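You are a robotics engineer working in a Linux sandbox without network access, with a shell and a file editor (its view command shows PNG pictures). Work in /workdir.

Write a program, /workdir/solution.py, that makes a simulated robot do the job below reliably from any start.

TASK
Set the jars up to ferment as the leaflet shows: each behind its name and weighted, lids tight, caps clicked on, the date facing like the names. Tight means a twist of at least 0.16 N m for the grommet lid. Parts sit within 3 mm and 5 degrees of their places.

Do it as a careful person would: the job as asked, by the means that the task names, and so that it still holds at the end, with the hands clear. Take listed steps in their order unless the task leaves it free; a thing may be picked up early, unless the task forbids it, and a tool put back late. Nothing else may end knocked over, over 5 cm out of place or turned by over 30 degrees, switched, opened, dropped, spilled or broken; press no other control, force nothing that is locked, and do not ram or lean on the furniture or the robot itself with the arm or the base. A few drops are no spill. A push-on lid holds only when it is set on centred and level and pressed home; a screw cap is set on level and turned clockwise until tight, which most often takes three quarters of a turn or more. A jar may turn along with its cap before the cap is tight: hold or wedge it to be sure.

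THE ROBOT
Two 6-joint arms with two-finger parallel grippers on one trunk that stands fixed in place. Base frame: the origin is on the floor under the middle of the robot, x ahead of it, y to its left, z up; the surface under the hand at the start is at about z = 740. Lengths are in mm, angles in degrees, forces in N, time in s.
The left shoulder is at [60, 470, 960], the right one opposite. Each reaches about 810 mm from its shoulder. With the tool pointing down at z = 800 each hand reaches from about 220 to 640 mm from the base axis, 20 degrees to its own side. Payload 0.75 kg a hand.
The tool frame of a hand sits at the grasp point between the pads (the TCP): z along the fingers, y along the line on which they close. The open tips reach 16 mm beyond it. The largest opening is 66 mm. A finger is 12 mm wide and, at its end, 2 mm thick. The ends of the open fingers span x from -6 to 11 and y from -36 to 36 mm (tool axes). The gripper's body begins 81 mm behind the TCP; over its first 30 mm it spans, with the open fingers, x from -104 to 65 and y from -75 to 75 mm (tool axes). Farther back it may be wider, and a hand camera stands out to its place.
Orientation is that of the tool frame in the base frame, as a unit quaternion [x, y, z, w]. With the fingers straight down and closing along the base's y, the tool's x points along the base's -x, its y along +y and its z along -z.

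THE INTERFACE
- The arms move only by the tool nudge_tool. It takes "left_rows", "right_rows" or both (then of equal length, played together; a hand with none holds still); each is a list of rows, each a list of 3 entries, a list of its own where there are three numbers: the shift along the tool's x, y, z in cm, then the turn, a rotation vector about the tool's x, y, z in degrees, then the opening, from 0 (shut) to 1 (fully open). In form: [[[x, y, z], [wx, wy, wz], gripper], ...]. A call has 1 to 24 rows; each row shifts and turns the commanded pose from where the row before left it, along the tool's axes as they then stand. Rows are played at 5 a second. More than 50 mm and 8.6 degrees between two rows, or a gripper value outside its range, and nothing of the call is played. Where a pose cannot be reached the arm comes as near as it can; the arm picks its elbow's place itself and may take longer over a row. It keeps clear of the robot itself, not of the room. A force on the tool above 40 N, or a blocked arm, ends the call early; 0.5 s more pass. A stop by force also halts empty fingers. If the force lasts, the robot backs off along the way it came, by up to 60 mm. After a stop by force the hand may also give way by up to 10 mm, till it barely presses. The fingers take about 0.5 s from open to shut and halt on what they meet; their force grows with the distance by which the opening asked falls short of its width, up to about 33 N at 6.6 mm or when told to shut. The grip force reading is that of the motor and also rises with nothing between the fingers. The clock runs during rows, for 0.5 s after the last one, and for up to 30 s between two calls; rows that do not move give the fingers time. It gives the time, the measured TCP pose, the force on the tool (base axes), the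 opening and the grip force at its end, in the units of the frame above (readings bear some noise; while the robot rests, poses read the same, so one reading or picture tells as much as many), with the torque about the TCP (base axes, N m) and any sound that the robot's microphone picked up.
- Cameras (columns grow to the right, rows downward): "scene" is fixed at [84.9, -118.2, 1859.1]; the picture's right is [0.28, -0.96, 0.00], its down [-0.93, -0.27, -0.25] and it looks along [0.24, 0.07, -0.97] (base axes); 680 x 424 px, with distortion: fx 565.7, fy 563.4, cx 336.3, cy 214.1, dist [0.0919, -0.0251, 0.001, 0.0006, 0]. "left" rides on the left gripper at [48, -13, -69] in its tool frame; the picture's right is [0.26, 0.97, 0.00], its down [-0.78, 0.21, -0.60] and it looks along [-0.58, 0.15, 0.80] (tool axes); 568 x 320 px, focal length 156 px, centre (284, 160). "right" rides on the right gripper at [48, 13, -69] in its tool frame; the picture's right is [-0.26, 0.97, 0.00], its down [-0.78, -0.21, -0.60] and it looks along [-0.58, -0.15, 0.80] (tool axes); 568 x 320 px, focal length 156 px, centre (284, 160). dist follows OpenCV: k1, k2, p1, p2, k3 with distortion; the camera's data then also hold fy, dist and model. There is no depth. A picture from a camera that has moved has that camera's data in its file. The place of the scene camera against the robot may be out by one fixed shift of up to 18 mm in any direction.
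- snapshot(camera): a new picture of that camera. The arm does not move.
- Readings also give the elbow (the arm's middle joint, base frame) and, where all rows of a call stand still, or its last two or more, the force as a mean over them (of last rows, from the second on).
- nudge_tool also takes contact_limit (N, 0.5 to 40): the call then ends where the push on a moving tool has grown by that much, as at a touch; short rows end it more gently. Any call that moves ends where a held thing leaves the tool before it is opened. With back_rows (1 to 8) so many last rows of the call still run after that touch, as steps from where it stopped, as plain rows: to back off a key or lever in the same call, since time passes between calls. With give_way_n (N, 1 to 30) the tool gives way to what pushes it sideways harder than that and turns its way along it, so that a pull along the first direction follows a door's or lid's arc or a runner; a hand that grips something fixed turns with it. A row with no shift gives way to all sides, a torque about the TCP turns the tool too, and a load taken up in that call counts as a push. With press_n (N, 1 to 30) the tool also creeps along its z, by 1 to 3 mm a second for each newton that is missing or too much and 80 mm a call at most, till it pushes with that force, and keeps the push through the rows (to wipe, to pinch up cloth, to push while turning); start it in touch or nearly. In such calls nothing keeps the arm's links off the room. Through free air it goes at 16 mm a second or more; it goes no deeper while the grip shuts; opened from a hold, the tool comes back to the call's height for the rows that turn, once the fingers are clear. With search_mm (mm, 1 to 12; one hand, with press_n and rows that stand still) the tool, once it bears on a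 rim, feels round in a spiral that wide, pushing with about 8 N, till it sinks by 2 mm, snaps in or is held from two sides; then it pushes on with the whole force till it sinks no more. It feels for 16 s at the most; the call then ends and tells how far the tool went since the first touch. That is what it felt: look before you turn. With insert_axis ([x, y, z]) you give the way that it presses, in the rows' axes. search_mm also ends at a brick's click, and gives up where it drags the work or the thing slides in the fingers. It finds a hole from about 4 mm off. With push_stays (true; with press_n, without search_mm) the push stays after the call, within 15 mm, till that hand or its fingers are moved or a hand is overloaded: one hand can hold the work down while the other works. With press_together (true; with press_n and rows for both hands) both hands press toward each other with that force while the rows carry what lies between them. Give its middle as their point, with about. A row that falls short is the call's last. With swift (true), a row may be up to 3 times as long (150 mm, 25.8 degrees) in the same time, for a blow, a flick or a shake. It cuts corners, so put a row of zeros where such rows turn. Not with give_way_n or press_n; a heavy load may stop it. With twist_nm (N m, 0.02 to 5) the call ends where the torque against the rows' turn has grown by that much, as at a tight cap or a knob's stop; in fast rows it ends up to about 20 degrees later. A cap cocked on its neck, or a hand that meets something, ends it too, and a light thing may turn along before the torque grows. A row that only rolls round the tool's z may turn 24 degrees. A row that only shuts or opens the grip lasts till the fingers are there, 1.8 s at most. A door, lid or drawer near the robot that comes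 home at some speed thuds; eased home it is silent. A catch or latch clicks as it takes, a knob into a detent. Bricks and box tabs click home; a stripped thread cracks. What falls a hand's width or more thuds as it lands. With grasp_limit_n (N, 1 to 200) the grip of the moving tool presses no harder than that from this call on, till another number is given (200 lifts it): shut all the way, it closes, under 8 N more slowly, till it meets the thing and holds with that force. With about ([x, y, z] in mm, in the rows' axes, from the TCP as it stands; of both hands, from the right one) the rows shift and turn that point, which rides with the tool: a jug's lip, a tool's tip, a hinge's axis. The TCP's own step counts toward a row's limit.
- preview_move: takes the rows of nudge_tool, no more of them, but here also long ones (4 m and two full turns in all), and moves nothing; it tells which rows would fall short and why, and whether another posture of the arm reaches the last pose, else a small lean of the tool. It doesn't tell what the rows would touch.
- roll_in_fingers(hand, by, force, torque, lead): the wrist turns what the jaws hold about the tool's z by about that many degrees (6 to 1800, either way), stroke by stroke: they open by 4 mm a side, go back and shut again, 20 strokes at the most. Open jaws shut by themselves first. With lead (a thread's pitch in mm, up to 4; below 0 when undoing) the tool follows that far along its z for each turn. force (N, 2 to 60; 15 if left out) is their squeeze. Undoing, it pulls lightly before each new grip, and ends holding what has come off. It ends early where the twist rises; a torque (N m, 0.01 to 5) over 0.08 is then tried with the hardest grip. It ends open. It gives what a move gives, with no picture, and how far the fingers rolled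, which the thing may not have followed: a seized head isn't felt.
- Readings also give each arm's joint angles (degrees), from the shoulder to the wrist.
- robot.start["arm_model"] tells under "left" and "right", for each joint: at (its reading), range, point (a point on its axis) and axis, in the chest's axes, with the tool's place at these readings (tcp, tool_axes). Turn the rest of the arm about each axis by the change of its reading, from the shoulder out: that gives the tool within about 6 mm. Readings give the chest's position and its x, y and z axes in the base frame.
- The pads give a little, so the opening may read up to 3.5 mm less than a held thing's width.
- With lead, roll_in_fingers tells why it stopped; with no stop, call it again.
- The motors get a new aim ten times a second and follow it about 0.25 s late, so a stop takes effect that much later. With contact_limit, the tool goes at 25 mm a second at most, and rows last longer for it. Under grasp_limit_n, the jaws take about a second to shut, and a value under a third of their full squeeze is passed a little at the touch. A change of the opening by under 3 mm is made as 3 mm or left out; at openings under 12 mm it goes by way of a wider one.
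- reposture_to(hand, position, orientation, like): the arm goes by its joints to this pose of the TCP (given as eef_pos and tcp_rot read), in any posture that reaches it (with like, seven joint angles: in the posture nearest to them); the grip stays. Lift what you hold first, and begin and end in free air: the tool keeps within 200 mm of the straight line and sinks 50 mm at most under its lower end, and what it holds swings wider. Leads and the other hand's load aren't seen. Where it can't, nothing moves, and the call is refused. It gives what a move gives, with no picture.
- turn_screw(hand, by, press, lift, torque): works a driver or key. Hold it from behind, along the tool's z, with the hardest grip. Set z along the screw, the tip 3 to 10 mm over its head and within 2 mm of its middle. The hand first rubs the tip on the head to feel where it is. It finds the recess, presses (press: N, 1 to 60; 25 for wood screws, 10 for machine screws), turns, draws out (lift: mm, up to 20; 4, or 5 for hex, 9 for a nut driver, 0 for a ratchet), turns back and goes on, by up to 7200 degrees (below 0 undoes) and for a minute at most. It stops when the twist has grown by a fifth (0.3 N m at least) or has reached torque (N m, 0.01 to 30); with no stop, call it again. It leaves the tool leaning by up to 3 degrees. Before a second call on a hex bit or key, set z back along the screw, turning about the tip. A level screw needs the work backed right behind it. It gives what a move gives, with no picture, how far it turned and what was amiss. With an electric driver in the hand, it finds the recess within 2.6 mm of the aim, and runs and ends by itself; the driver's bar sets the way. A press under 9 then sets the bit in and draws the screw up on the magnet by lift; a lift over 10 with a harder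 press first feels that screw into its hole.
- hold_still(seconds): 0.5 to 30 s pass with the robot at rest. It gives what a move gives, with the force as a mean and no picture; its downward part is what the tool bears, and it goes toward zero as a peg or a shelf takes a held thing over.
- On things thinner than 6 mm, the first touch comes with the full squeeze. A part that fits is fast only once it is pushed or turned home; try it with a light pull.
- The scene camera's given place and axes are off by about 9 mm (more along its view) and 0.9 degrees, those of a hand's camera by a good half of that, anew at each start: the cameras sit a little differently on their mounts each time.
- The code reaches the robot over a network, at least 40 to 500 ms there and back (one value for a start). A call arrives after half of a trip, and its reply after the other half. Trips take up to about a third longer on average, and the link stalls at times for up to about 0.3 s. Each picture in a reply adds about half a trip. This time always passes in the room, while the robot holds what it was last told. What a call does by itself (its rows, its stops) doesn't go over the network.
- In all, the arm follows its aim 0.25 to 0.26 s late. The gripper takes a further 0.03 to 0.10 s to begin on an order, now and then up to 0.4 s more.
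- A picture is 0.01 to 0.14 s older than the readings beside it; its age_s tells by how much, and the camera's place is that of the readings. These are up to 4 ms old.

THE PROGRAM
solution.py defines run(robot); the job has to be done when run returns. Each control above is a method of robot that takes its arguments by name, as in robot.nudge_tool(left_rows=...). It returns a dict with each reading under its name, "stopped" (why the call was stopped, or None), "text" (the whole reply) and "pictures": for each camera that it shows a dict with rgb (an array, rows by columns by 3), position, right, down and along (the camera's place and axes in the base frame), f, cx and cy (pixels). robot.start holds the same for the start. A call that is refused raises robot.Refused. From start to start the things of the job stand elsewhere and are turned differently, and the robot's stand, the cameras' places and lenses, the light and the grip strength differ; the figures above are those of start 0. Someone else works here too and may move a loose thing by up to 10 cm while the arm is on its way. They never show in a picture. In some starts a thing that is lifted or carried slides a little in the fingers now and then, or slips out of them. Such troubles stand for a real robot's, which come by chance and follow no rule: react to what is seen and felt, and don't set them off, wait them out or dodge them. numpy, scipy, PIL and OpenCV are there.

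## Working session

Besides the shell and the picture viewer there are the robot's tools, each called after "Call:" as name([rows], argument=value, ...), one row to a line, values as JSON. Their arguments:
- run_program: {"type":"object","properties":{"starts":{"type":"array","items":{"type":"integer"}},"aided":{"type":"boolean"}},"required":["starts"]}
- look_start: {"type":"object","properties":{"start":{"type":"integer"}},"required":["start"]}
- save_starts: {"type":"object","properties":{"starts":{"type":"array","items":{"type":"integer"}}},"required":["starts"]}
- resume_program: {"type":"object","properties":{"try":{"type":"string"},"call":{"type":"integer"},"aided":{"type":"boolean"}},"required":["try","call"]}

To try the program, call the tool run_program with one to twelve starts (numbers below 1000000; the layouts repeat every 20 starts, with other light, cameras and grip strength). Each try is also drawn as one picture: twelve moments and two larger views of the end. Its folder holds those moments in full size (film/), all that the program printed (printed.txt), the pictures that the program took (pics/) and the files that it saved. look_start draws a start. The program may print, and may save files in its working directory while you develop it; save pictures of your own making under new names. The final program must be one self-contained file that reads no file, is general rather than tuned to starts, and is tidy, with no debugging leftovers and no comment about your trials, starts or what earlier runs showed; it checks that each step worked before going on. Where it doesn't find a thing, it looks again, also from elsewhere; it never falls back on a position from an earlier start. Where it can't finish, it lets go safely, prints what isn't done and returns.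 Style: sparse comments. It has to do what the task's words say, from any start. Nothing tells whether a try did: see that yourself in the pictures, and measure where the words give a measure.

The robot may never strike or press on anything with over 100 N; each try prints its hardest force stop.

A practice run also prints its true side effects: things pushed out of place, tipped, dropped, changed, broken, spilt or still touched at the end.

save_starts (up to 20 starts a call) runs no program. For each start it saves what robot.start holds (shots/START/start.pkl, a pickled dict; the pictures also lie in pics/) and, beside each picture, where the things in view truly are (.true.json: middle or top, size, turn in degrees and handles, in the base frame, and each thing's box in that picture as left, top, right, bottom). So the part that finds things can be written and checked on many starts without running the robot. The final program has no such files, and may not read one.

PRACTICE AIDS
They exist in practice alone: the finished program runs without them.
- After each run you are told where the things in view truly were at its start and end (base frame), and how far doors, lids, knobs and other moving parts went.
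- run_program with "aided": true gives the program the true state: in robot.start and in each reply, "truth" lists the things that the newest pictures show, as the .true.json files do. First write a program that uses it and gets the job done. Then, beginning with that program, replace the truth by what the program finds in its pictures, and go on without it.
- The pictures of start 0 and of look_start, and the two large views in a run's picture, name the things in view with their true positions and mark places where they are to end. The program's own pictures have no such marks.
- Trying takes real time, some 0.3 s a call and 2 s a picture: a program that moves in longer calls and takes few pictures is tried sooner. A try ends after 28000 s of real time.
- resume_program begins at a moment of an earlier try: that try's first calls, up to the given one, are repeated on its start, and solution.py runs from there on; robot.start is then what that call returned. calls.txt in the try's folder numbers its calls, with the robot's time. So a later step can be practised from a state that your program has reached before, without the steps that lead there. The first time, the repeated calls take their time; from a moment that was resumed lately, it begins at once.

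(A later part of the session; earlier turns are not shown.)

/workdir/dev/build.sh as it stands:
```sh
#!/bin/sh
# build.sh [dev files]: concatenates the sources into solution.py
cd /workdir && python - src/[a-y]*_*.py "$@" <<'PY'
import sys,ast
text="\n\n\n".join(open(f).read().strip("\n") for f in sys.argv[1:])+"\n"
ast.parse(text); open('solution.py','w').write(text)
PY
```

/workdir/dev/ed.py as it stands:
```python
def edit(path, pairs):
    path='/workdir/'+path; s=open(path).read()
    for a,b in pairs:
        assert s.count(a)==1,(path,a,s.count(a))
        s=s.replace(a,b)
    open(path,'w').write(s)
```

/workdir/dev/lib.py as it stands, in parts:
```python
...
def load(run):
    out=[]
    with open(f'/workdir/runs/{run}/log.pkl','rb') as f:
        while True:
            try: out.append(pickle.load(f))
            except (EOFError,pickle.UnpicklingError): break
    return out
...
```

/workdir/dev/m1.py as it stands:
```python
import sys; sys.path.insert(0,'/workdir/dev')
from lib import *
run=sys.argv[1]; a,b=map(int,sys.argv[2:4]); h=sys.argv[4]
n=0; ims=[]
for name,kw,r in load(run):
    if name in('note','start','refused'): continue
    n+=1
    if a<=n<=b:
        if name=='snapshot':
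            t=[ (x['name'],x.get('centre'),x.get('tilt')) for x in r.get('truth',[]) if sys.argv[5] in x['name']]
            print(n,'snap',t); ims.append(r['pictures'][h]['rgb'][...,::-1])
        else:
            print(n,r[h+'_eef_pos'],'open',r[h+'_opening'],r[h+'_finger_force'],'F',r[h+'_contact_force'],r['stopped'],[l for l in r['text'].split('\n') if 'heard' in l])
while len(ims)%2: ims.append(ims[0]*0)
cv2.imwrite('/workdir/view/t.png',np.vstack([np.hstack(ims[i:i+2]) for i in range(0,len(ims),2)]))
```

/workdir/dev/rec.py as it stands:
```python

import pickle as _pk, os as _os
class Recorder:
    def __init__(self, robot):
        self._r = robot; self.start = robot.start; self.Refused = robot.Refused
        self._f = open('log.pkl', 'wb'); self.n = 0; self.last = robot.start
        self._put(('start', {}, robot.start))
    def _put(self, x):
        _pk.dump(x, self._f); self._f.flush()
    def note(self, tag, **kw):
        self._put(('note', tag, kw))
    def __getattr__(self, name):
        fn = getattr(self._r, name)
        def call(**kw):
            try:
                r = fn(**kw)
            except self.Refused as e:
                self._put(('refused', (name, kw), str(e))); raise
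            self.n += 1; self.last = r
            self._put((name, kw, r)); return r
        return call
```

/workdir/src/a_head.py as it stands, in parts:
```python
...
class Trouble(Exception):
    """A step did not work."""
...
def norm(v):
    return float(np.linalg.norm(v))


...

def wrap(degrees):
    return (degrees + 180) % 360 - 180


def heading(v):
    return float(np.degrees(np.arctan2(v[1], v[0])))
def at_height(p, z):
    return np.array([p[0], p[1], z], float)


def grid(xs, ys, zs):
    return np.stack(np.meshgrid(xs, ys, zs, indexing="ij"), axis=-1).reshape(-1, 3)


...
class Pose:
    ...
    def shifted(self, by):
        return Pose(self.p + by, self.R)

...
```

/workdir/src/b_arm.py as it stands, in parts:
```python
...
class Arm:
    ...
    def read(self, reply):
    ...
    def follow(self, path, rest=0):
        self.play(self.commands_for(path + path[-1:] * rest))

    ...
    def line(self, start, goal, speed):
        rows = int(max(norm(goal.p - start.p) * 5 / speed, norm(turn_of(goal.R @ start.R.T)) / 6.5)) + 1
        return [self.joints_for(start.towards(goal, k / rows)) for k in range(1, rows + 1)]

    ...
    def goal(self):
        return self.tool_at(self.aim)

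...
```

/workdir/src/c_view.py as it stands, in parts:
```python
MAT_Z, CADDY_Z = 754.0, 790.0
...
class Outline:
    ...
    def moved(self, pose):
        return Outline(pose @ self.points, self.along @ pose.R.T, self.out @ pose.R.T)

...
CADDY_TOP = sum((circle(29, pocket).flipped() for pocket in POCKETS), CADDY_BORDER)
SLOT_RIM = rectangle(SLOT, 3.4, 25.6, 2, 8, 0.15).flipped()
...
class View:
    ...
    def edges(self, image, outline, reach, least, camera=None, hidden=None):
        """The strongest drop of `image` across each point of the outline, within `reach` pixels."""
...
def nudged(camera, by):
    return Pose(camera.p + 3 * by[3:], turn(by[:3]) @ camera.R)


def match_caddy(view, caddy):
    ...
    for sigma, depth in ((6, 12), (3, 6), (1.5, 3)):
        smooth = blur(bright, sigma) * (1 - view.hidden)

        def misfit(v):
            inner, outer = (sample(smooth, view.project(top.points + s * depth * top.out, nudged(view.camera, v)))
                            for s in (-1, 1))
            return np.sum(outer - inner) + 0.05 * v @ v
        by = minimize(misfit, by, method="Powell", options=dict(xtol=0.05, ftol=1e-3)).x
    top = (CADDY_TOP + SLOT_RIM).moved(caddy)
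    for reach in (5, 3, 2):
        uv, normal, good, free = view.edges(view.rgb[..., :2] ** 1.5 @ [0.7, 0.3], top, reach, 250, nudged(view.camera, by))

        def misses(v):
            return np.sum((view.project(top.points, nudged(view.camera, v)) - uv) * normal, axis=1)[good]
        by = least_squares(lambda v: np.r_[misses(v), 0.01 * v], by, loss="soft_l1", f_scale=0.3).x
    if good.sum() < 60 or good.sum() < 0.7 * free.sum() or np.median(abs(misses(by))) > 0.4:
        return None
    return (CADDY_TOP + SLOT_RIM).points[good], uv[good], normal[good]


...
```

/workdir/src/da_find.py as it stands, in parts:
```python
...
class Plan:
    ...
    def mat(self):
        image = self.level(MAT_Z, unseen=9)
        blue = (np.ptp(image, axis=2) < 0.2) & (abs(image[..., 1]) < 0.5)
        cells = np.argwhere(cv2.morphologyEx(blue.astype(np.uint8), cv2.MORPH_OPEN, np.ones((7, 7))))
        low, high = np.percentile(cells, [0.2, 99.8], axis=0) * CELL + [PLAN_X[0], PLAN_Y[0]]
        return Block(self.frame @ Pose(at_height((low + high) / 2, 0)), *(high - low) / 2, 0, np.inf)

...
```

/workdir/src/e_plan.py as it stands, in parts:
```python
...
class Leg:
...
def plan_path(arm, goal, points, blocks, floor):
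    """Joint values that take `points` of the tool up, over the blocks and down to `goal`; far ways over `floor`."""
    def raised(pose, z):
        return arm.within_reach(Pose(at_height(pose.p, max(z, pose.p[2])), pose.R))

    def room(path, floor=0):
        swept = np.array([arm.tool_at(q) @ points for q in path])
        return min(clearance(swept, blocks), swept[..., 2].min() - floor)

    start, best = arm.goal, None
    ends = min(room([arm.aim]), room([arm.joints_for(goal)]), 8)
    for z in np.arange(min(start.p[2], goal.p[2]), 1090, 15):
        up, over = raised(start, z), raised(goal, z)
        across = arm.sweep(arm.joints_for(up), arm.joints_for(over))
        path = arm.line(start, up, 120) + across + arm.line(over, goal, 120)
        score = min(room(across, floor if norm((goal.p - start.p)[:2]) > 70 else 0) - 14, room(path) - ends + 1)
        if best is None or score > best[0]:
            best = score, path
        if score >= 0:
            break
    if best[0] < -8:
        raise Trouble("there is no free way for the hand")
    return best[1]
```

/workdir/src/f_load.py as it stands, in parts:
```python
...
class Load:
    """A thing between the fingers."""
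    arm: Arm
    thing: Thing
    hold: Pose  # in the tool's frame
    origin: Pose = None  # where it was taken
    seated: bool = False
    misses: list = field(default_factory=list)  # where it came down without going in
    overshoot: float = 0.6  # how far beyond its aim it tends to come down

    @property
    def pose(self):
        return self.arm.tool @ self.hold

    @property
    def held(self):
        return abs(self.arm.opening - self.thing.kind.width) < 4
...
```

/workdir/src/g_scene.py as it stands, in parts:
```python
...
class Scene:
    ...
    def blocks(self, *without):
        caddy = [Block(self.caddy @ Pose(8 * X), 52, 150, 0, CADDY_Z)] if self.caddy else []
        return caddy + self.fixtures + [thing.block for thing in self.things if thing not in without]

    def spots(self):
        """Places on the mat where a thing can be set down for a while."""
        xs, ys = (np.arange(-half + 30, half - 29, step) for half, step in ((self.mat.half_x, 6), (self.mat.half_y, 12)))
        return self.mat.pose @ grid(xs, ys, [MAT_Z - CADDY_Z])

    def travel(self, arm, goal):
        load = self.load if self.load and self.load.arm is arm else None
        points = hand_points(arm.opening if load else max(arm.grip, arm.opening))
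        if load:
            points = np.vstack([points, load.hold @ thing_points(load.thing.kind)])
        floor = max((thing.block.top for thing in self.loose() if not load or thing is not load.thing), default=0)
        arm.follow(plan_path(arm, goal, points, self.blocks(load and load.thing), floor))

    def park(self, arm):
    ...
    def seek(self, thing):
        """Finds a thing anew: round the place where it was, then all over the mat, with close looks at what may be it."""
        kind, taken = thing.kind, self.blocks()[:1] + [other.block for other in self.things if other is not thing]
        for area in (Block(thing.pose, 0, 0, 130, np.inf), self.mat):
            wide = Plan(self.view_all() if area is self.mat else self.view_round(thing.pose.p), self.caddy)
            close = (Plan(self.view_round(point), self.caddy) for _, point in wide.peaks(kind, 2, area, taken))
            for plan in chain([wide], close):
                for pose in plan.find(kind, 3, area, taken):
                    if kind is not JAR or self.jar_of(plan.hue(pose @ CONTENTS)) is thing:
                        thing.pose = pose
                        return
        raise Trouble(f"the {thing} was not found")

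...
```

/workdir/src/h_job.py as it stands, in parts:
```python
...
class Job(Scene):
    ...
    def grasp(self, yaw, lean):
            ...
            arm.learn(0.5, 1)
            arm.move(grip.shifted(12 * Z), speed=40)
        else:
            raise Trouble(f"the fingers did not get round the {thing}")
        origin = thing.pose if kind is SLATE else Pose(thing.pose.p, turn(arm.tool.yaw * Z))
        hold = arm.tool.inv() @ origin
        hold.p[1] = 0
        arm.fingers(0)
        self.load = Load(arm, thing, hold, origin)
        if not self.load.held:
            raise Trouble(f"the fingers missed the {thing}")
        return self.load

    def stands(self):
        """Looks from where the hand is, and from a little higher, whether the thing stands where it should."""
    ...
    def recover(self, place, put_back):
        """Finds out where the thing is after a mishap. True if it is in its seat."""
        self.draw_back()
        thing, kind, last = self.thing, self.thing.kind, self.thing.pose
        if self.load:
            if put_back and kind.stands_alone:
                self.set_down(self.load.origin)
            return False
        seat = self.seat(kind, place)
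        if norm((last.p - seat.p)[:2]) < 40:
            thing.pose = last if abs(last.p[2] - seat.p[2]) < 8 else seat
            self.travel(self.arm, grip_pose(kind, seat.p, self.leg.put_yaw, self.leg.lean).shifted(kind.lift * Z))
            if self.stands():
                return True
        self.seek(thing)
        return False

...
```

```bash
cd /workdir && python dev/m1.py 031_start122 123 129 right jar | cut -c1-330; python dev/m1.py 031_start138 183 190 left jar | cut -c1-330;  python dev/m1.py 029_start133 153 160 left jar | cut -c1-330; grep -n "held\|\.width" src/*.py | cut -c1-170; cat dev/y1.py | head -130
```

```text
123 [271.0, 76.2, 836.7] open 65.7 0.0 F [-0.5, 1.5, 0.6] None []
124 [271.2, 75.9, 830.8] open 65.7 0.1 F [-0.7, -0.2, 0.7] None []
125 [271.1, 76.1, 830.4] open 55.5 28.8 F [1.0, 1.6, 6.3] None []
126 [270.0, 75.2, 869.1] open 55.5 28.9 F [-0.5, 0.9, -5.2] None []
127 [271.4, 78.7, 947.1] open 0.0 23.0 F [-0.1, 0.7, -0.8] stopped in row 4 (right hand): the held thing left the tool; the commanded pose is now the measured one []
128 [271.2, 78.8, 943.3] open 65.7 0.1 F [1.7, 5.5, 1.3] None []
129 [262.9, 66.1, 999.6] open 65.7 0.0 F [1.3, 5.5, 0.9] None []
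183 snap [('chili jar', [435.0, 235.0, 804.0], 0), ('mustard green jar', [300.0, -50.0, 814.0], 0), ('carrot jar', [300.0, -151.0, 814.0], 0)]
184 [436.2, 234.8, 837.5] open 66.0 0.1 F [-0.4, -0.1, 2.1] None []
185 [435.8, 235.1, 832.7] open 66.0 0.1 F [0.6, -0.4, 0.9] None []
186 [435.9, 235.3, 832.5] open 55.0 32.8 F [-0.5, 0.7, 4.8] None []
187 [437.4, 233.4, 884.0] open 0.0 26.2 F [1.8, -1.2, -1.5] stopped in row 5 (left hand): the held thing left the tool; the commanded pose is now the measured one []
188 [437.3, 233.4, 884.2] open 65.8 0.1 F [-0.4, -0.9, 0.2] None []
189 [437.4, 235.1, 930.9] open 65.8 0.1 F [-0.5, 0.2, -1.6] None []
190 [420.2, 329.9, 998.3] open 65.8 0.1 F [3.4, -1.7, -1.0] None []
153 [535.6, 332.5, 836.2] open 66.0 0.1 F [-0.2, 0.5, 1.2] None []
154 [534.7, 333.1, 830.1] open 66.0 0.2 F [0.2, 0.0, 1.4] None []
155 [534.5, 334.2, 829.2] open 55.4 23.8 F [0.8, 0.0, 6.5] None []
156 [534.1, 334.1, 873.0] open 55.4 23.7 F [0.3, -0.5, -4.9] None []
157 [517.7, 297.4, 923.8] open 0.0 19.0 F [-0.1, 1.6, -0.8] stopped in row 4 (left hand): the held thing left the tool; the commanded pose is now the measured one []
158 [517.9, 297.0, 923.9] open 65.8 0.0 F [-1.5, 0.5, 0.0] None []
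159 [518.8, 298.9, 968.7] open 65.8 0.1 F [0.3, -0.3, -1.9] None []
160 [507.7, 395.6, 995.8] open 65.8 0.1 F [3.3, -1.3, 0.3] None []
src/f_load.py:26:    def held(self):
src/f_load.py:27:        return abs(self.arm.opening - self.thing.kind.width) < 4
src/h_job.py:53:        if not self.load.held:
src/h_job.py:94:        points = np.vstack([hand_points(kind.width), load.hold @ thing_points(kind)])
src/h_job.py:185:        """Presses the cap home: as it is held, and else with the shut fingers on its top."""
src/h_job.py:207:        if load and not load.held and not load.seated:
src/h_job.py:209:        if load and (load.seated or not load.held):
src/h_job.py:254:        """Puts back what is still held, and takes the hands away."""


import time as _time, traceback as _tb, builtins as _bi
KINDS={k.name:k for k in COUNTS}
_log=open('log.txt','w')
def log(*a): _bi.print(*a,file=_log,flush=True)
def print(*a): log('  !!',JOB.robot.n,*a); _bi.print(JOB.robot.n,*a)
def foot(t): return JOB.G@(np.array(t['centre'])-KINDS[t['name'].split()[-1]].height/2*Z)
def tname(t): return t.kind.name+('' if t.place is None else str(t.place))
class Dev(Job):
    def __init__(self,robot):
        super().__init__(robot); self.robot=robot; self.twists=[]; self.G=None; self.seen={}; self.hues=[]
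    def truth(self,kind,near):
        T=[t for t in self.robot.last.get('truth') or [] if t['name'].endswith(kind.name)]
        return min(T,key=lambda t:norm(foot(t)-near),default=None) if self.G else None
    def vs(self,thing,p):
        t=self.truth(thing.kind,p)
        return f"e-t {p-foot(t)} tilt {t.get('tilt')}" if t else ''
    def note(self,view,tag,thing,prior,hold=None):
        self.robot.note('view',name=tag,kind=thing.kind.name,label=thing.place,c=prior.p,R=prior.R,arm=view.arm.name,errors=view.arm.errors.copy(),q=view.q,opening=view.opening,hold=hold and (hold.p,hold.R),load=self.load and (self.load.thing.kind.name,self.load.hold.p,self.load.hold.R))
    def view_from(self,arm,pose):
        v=super().view_from(arm,pose)
        for t in self.robot.last.get('truth') or []: self.seen[tuple(t['centre'])]=t
        self.robot.note('view',name='over',kind='',arm=arm.name,errors=arm.errors.copy(),q=v.q,opening=v.opening)
        return v
    def take_stock(self,views):
        ok=super().take_stock(views); self.board=self.caddy; T=list(self.seen.values())
        A=np.array([t['centre'] for t in T if t['name']=='airlock']); self.true_caddy=None
        if len(A):
            self.true_caddy=np.round((A.mean(0)[:2]-[155,-290])/50)*50; self.G=self.board@Pose(np.array([*self.true_caddy,CADDY_Z])).inv()
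        log('caddy',self.caddy.p,round(self.caddy.yaw,1),'true',self.true_caddy,'mat',self.mat.half_x,self.mat.half_y,self.arms[0].errors,self.arms[1].errors)
        if self.G: log('found',' '.join(f"{t.kind.name}:{min(norm(foot(u)-t.pose.p) for u in T if u['name'].endswith(t.kind.name)):.1f}" for t in self.things),[round(t.hue,2) for t in self.loose(JAR)])
        self.robot.note('survey',views=[(v.arm.name,v.q,v.opening,v.rgb.astype(np.uint8),v.lens) for v in views],errors={a.name:a.errors for a in self.arms},caddy=np.r_[self.caddy.p[:2],self.caddy.yaw],
            things=[(t['name'].split()[-1],foot(t),t['name'].split()[-2] if 'jar' in t['name'] else '') for t in T if t['name'].split()[-1] in KINDS])
        return ok
    def read_names(self):
        try: super().read_names()
        finally: log('names',np.array(HUES[-3:]),[(t.place,t.pose.p) for t in self.loose(JAR)])
    def read_date(self):
        try: super().read_date()
        finally: log('date',self.slate_turn[0,0],DATE[-1:])
        if 'FLIP' in globals(): self.slate_turn=turn(180*Z)
    def seek(self,thing):
        old=thing.pose.p; log(f'  SEEK {self.robot.n}',tname(thing),old)
        try: super().seek(thing)
        finally: log('  ->',thing.pose.p,self.vs(thing,thing.pose.p))
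    def locate(self,view,thing,reach,hidden=None):
        prior=thing.pose; ok=super().locate(view,thing,reach,hidden); self.note(view,'locate',thing,prior)
        log(f'   {self.robot.n} locate {tname(thing)} {MET:.2f} moved',(thing.pose.p-prior.p)[:2],self.vs(thing,thing.pose.p)); return ok
    def locate_caddy(self,view,place,hidden):
        ok=super().locate_caddy(view,place,hidden); log(f'   {self.robot.n} caddy {MET:.2f}',(self.caddy.p-self.board.p)[:2],round(self.caddy.yaw-self.board.yaw,1)); return ok
    def grasp(self,yaw,lean):
        log(f'  {self.robot.n} grasp {tname(self.thing)} {self.arm.name} lean {lean} at',self.thing.pose.p,'to',self.leg.place.p,'trim',self.arm.trim)
        load=super().grasp(yaw,lean); log('   hold',load.hold.p,'open',self.arm.opening); return load
    def insert(self,place,axes):
        super().insert(place,axes); log(f'   {self.robot.n} seated',self.load.pose.p-self.thing.pose.p,'F',self.arm.force,self.vs(self.thing,self.load.pose.p))
    def screw(self):
        self.twists=[]
        try: super().screw()
        finally: log('   twists',' '.join(f'{d:.0f}/{a:.0f}:{t:.2f}/{z:.0f}' for d,a,t,z in self.twists))
    def release(self):
        log('   let go at',self.load.pose.p-self.thing.pose.p,'F',self.arm.force); super().release()
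    def fit_in(self,kind,place):
        log(f'== {self.robot.n} {kind.name} {place}'); self.save(); super().fit_in(kind,place)
    def save(self):
        B=lambda b:(b.pose.p,b.pose.R,b.half_x,b.half_y,b.radius,b.top)
        self.robot.note('state',n=self.robot.n,true_caddy=self.true_caddy,caddy=(self.caddy.p,self.caddy.R),board=(self.board.p,self.board.R),fixtures=[B(b) for b in self.fixtures],mat=B(self.mat),
            things=[(t.kind.name,t.pose.p,t.pose.R,t.hue,t.place) for t in self.things],stacks=[[self.things.index(t) for t in s] for s in self.stacks],arms=[{k:v for k,v in a.__dict__.items() if k not in('robot','reply')} for a in self.arms])
    def restore(self):
        S=_pk.loads(STATE); B=lambda b:Block(Pose(*b[:2]),*b[2:]); self.caddy=Pose(*S['caddy']); self.board=Pose(*S['board']); self.fixtures=[B(b) for b in S['fixtures']]; self.mat=B(S['mat'])
        self.things=[Thing(KINDS[k],Pose(p,R),h,l) for k,p,R,h,l in S['things']]; self.stacks=[[self.things[k] for k in s] for s in S['stacks']]
        for a,d in zip(self.arms,S['arms']): a.__dict__.update(d)
        self.true_caddy=S['true_caddy']; self.robot.n=S['n']; del STEPS[:sum(map(len,self.stacks))]; self.left_to_do=lambda:''
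        if self.true_caddy is not None: self.G=self.board@Pose(np.array([*self.true_caddy,CADDY_Z])).inv()
        self.survey=lambda:None; self.slate_turn=np.eye(3)
_sight,_peck,_steer=Load.sight,Load.peck,Load.steer
def sight_(self,view):
    old=self.hold; r=_sight(self,view); d=old.inv()@self.hold; JOB.note(view,'held',self.thing,view.tool@old,old)
    log(f'   {JOB.robot.n} held {r} shift',d.p,'turn',turn_of(d.R),JOB.vs(self.thing,self.pose@[0,0,self.thing.kind.height/2]-self.thing.kind.height/2*Z),'est',round(self.pose.tilt,1)); return r
def peck_(self,rim):
    r=_peck(self,rim); out=unit(at_height(rim.p-self.arm.shoulder,0)); e=self.pose.p-rim.p; log('    peck',r,np.array([e@out,e@np.cross(Z,out),e[2]]),'F',self.arm.force[2],'push',self.arm.push[2],'aim',AIM[-1][:2],round(self.overshoot,1)); return r
AIM=[]; _best=Load.best_aim
def best_(self):
    AIM.append(_best(self)); return AIM[-1]
Load.best_aim=best_
def steer_(self,seat,force):
    _steer(self,seat,force); log('    press',force,self.pose.p-seat.p,self.arm.force,self.arm.snapped)
Load.sight,Load.peck,Load.steer=sight_,peck_,steer_
MET=0; HUES=[]; _sight2,_hue,_move=sight,Plan.hue,Load.move
def sight(*a,**k):
    global MET
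    r=_sight2(*a,**k); MET=r[1]; return r
def hue_(self,*a,**k):
    HUES.append(_hue(self,*a,**k)); return HUES[-1]
DATE=[]; _colours=View.colours
def colours_(self,points,*a,**k):
    r=_colours(self,points,*a,**k)
    if points.shape==SLATE_FACE.shape: DATE.append((np.isfinite(r[:,1]).mean().round(2),(np.nanpercentile(r[:,1],95)-np.nanmedian(r[:,1])).round(2)))
    return r
View.colours=colours_
def move_(self,*poses,**k):
    _move(self,*poses,**k)
    if 'rest' in k: JOB.twists.append((-self.arm.push[2],wrap(heading(poses[-1].p-self.arm.shoulder)-poses[-1].yaw)+160,self.arm.torque[2],self.pose.p[2]-TIGHT_Z))
Plan.hue,Load.move=hue_,move_
def run(robot):
    global JOB
    np.set_printoptions(precision=1,suppress=True,linewidth=200); t0=_time.time()
    JOB=job=Dev(Recorder(robot))
    if 'STATE' in globals(): job.restore()
    if 'LAST' in globals(): del STEPS[LAST:]
    try: job.work(); log('DONE')
    except Exception as e: log(_tb.format_exc()[-900:]); print('FAILED',repr(e)[:150])
    job.leave()
    log('real',round(_time.time()-t0),'calls',job.robot.n)Traceback (most recent call last):
  File "/workdir/dev/m1.py", line 15, in <module>
    cv2.imwrite('/workdir/view/t.png',np.vstack([np.hstack(ims[i:i+2]) for i in range(0,len(ims),2)]))
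                                      ~~~~~~~~~^^^^^^^^^^^^^^^^^^^^^^^^^^^^^^^^^^^^^^^^^^^^^^^^^^^^^^
    return _nx.concatenate(arrs, 0, dtype=dtype, casting=casting)
           ~~~~~~~~~~~~~~~^^^^^^^^^^^^^^^^^^^^^^^^^^^^^^^^^^^^^^^
ValueError: need at least one array to concatenate
Traceback (most recent call last):
  File "/workdir/dev/m1.py", line 15, in <module>
    cv2.imwrite('/workdir/view/t.png',np.vstack([np.hstack(ims[i:i+2]) for i in range(0,len(ims),2)]))
                                      ~~~~~~~~~^^^^^^^^^^^^^^^^^^^^^^^^^^^^^^^^^^^^^^^^^^^^^^^^^^^^^^
ValueError: need at least one array to concatenate
```

```bash
cd /workdir && python - <<'E'
exec(open('/workdir/dev/ed.py').read())
edit('src/a_head.py',[('''def wrap(degrees):
    return (degrees + 180) % 360 - 180


''','')])
edit('dev/y1.py',[('KINDS={','def wrap(d): return (d+180)%360-180\nKINDS={')])
edit('src/c_view.py',[('''    top = (CADDY_TOP + SLOT_RIM).moved(caddy)
    for reach in (5, 3, 2):
        uv, normal, good, free = view.edges(view.rgb[..., :2] ** 1.5 @ [0.7, 0.3], top, reach, 250, nudged(view.camera, by))
''','''    top, light = (CADDY_TOP + SLOT_RIM).moved(caddy), view.rgb[..., :2] ** 1.5 @ [0.7, 0.3]
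    for reach in (5, 3, 2):
        uv, normal, good, free = view.edges(light, top, reach, 250, nudged(view.camera, by))
''')])
edit('src/e_plan.py',[('''"""Joint values that take `points` of the tool up, over the blocks and down to `goal`; far ways over `floor`."""''',
'''"""Joint values that take `points` of the tool up, and on over the blocks to `goal`; far ways over `floor`."""'''),
('''        path = arm.line(start, up, 120) + across + arm.line(over, goal, 120)
        score = min(room(across, floor if norm((goal.p - start.p)[:2]) > 70 else 0) - 14, room(path) - ends + 1)
        if best is None or score > best[0]:
            best = score, path
''','''        rise, rest = arm.line(start, up, 120), across + arm.line(over, goal, 120)
        score = min(room(across, floor if norm((goal.p - start.p)[:2]) > 70 else 0) - 14, room(rise + rest) - ends + 1)
        if best is None or score > best[0]:
            best = score, rise, rest
'''),("    return best[1]\n","    return best[1:]\n")])
edit('src/f_load.py',[('''    seated: bool = False
''','''    seated: bool = False
    hanging: float = 0.0  # the fingers' opening once it hangs by its top
'''),('''        return abs(self.arm.opening - self.thing.kind.width) < 4
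''','''        return abs(self.arm.opening - (self.hanging or self.thing.kind.width)) < 4

    def note_slide(self):
        """A thing that has slid down may still hang by its narrower top."""
        kind = self.thing.kind
        if not self.hanging and 8 < self.arm.opening <= kind.width - 4:
            self.hold, self.hanging = self.hold.shifted((kind.height - 4 - kind.pads) * Z), self.arm.opening
''')])
edit('src/g_scene.py',[('''        xs, ys = (np.arange(-half + 30, half - 29, step) for half, step in ((self.mat.half_x, 6), (self.mat.half_y, 12)))
        return self.mat.pose @ grid(xs, ys, [MAT_Z - CADDY_Z])
''','''        x, y = self.mat.half_x - 30, self.mat.half_y - 30
        return self.mat.pose @ grid(np.arange(-x, x + 1, 6), np.arange(-y, y + 1, 12), [MAT_Z - CADDY_Z])
'''),
('''        arm.follow(plan_path(arm, goal, points, self.blocks(load and load.thing), floor))
''','''        rise, rest = plan_path(arm, goal, points, self.blocks(load and load.thing), floor)
        for path in (rise, rest) if load else (rise + rest,):
            arm.follow(path)
            if load and not load.held:
                raise Trouble(f"the {load.thing} has slid in the fingers")
'''),
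('''"""Finds a thing anew: round the place where it was, then all over the mat, with close looks at what may be it."""''',
'''"""Finds a thing anew: round its last place, then all over the mat, with close looks at what may be it."""''')])
edit('src/h_job.py',[('''        self.load = Load(arm, thing, hold, origin)
        if not self.load.held:
            raise Trouble(f"the fingers missed the {thing}")
        return self.load
''','''        load = Load(arm, thing, hold, origin)
        if not load.held:
            raise Trouble(f"the fingers missed the {thing}")
        self.load = load
        return load
'''),
('''        if load and not load.held and not load.seated:
            load.thing.pose = Pose(at_height(load.pose.p, load.origin.p[2]), load.origin.R)
''','''        if load and not load.seated:
            load.note_slide()
            if not load.held:
                load.thing.pose = Pose(at_height(load.pose.p, load.origin.p[2]), load.origin.R)
'''),
('''            if put_back and kind.stands_alone:''','''            if (put_back or self.load.hanging) and kind.stands_alone:''')])
E
grep -n "plan_path" dev/*.py src/*.py | cut -c1-120; awk 'length>120{print FILENAME":"FNR": "length}' src/*.py; dev/build.sh dev/rec.py dev/y1.py
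```

```text
src/e_plan.py:113:def plan_path(arm, goal, points, blocks, floor):
src/g_scene.py:40:        rise, rest = plan_path(arm, goal, points, self.blocks(load and load.thing), floor)
```

```bash
cd /workdir && cat dev/state.py; python dev/state.py 031_start133 182; echo "LAST=2" > dev/_last.py; dev/build.sh dev/rec.py dev/y1.py dev/_state.py dev/_last.py; tail -c 200 solution.py
```

```text
import sys,pickle
sys.path.insert(0,'/workdir/dev')
from lib import load
S=[r for n,t,r in load(sys.argv[1]) if n=='note' and t=='state' and r['n']==int(sys.argv[2])][-1]
open('/workdir/dev/_state.py','w').write('\nSTATE=%r\n'%pickle.dumps(S))
\x01K\x06\x85\x94h\x12\x89C0\xa3G\xa9\xd6\x96\xf9\x18\xc0Fe\xe1P\x1f\xc33\xc0F\xda\xcc\xc6\xf5\x1c^@\xf6\xc0\xe5W6\x1d\x0e@\xa3{\xaa\xba\x93\xb2S@\xa0\xfd\xf7}\xc5\xc6\x1f\xc0\x94t\x94bueu.'


LAST=2
```

Call:
resume_program(try="031_start133", call=182, aided=true)

```text
start 133: the program ran to its end; ended at 449 s after 83 calls; force stops 0; side effects: none; picture: runs/032_start133/film.png
truly, at the start (base frame, mm): chili jar middle [535.0, 335.0, 804.0], turned -90.0 degrees; glass weight middle [390.0, 406.0, 765.0], turned 55.0 degrees; airlock middle [555.0, -170.0, 791.0], turned -90.0 degrees; mustard green jar middle [535.0, 245.0, 804.0], turned -90.0 degrees; glass weight middle [390.0, 340.0, 765.0], turned -90.0 degrees; airlock middle [555.0, -240.0, 791.0], turned -90.0 degrees; carrot jar middle [535.0, 425.0, 804.0], turned -90.0 degrees; glass weight middle [405.0, 241.0, 765.0], turned 20.0 degrees; airlock middle [555.0, -310.0, 791.0], turned -90.0 degrees; date slate middle [450.0, -205.0, 789.0], turned -90.0 degrees; grommet lid middle [525.0, 131.0, 767.0], turned 32.0 degrees; dust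 cap middle [355.0, -170.0, 760.0], turned -90.0 degrees; grommet lid middle [536.0, 38.0, 767.0], turned 103.0 degrees; dust cap middle [355.0, -245.0, 760.0], turned -90.0 degrees; grommet lid middle [545.0, -50.0, 767.0], turned -90.0 degrees; dust cap middle [355.0, -320.0, 760.0], turned -90.0 degrees
truly, at the end (base frame, mm): chili jar middle [400.0, 151.0, 814.0], turned -118.0 degrees; glass weight middle [390.0, 406.0, 765.0], turned 55.0 degrees; airlock middle [555.0, -170.0, 791.0], turned -90.0 degrees; mustard green jar middle [399.0, 51.0, 814.0], turned -96.0 degrees; glass weight middle [390.0, 340.0, 765.0], turned -90.0 degrees; airlock middle [555.0, -240.0, 791.0], turned -90.0 degrees; carrot jar middle [399.0, -50.0, 814.0], turned -111.0 degrees; glass weight middle [405.0, 241.0, 765.0], turned 20.0 degrees; airlock middle [555.0, -310.0, 791.0], turned -90.0 degrees; date slate middle [445.0, 1.0, 799.0], turned -90.0 degrees; grommet lid middle [525.0, 131.0, 767.0], turned 32.0 degrees; dust cap middle [355.0, -170.0, 760.0], turned -90.0 degrees; grommet lid middle [536.0, 38.0, 767.0], turned 103.0 degrees; dust cap middle [355.0, -245.0, 760.0], turned -90.0 degrees; grommet lid middle [545.0, -50.0, 767.0], turned -90.0 degrees; dust cap middle [355.0, -320.0, 760.0], turned -90.0 degrees
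193 the jar has slid in the fingers.
```

```bash
cd /workdir && cut -c1-200 runs/032_start133/log.txt | head -40
```

```text
== 182 jar 1
  182 grasp jar1 left lean 0 at [531.5 243.7 754. ] to [395.7  48.  764. ] trim [ 0.   0.5  1.3  0.3  0.  -0.2]
   186 locate jar1 0.64 moved [-0.7  0.4] e-t [-0.4  0.3  0. ] tilt 0
   188 locate jar1 0.61 moved [-0.1 -0.1] e-t [-0.5  0.3  0. ] tilt 0
   hold [ 1.8  0.  81.3] open 55.2
  !! 193 the jar has slid in the fingers.
   198 held True shift [-4.2  0.3 -2. ] turn [ 0.   0.2 -0.1] e-t [-0.5  0.7  0.7] tilt 0 est 0.0
   let go at [-0.3 -1.1  0.2] F [-1.4  0.7  8. ]
   209 locate jar1 0.54 moved [-0.2  0.1] e-t [-1.   0.5  0. ] tilt 0
  209 grasp jar1 left lean 0 at [530.2 243.3 754. ] to [395.7  48.  764. ] trim [ 0.   0.7  0.4 -0.6  0.3 -0. ]
   212 locate jar1 0.60 moved [ 0.2 -0.2] e-t [-0.8  0.3  0. ] tilt 0
   214 locate jar1 0.59 moved [0.3 0. ] e-t [-0.5  0.4  0. ] tilt 0
   hold [-1.4  0.  77.3] open 55.0
   222 held True shift [-1.7 -0.3 -4.9] turn [-0.3  0.8  0. ] e-t [-0.4 -0.2  0.3] tilt 1 est 1.1
   222 caddy 0.96 [-0.2  0.5] -0.0
    peck True [-1.4 -0.9 -4.4] F 0.0 push -1.5 aim [0.2 0. ] 0.6
   233 held True shift [ 0.3  0.4 -0.3] turn [0.2 0.  0. ] e-t [ 0.2 -0.1 -0.8] tilt 0 est 0.4
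   233 seated [-1.1  0.8 -0.6] F [-0.5  2.2  5.7] e-t [-0.1  0.1 -0.6] tilt 0
   let go at [-1.1  0.8 -0.6] F [-0.5  2.2  5.7]
   237 locate jar1 0.70 moved [ 0.3 -1. ] e-t [-0.  -0.7  0. ] tilt 0
== 237 jar 0
  237 grasp jar0 left lean 0 at [531.7 333.9 754. ] to [395.9 149.4 764. ] trim [ 0.   0.5  1.1  0.1 -0.1 -0.2]
   240 locate jar0 0.76 moved [-0.9  0.2] e-t [-0.4  0.4  0. ] tilt 0
   242 locate jar0 0.75 moved [0.1 0.1] e-t [-0.3  0.5  0. ] tilt 0
   hold [-1.   0.  78.1] open 55.4
   250 held True shift [-0.1 -0.1  0.5] turn [-0.3 -0.3 -0.1] e-t [-0.6 -0.4 -0.3] tilt 1 est 0.7
   250 caddy 0.96 [-0.6  0.4] -0.1
    peck True [-1.5  0.7 -7. ] F -1.4 push -1.5 aim [0.2 0. ] 0.6
   260 held True shift [-0.2  0.3 -0.1] turn [0.2 0.2 0. ] e-t [-0.6 -0.  -0.3] tilt 0 est 0.4
   260 seated [-0.2  0.7 -0.2] F [-0.8  1.9  6.8] e-t [-0.4 -0.  -0.2] tilt 0
   let go at [-0.2  0.7 -0.2] F [-0.8  1.9  6.8]
   264 locate jar0 0.66 moved [-0.1 -0.1] e-t [-0.5 -0.3  0. ] tilt 0
DONE
real 160 calls 265
```

```bash
cd /workdir && dev/build.sh src/z_run.py && cp solution.py backup/solution_032.py && rm -rf backup/src_031 && cp -r src backup/src_032 && tail -12 solution.py
```

```text
            self.fit_in(kind, place)


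def run(robot):
    job = Job(robot)
    try:
        job.work()
        print("The jars are set up.")
    except Trouble as trouble:
        print(f"Giving up: {trouble}. Not done: {job.left_to_do()}.")
    finally:
        job.leave()
```

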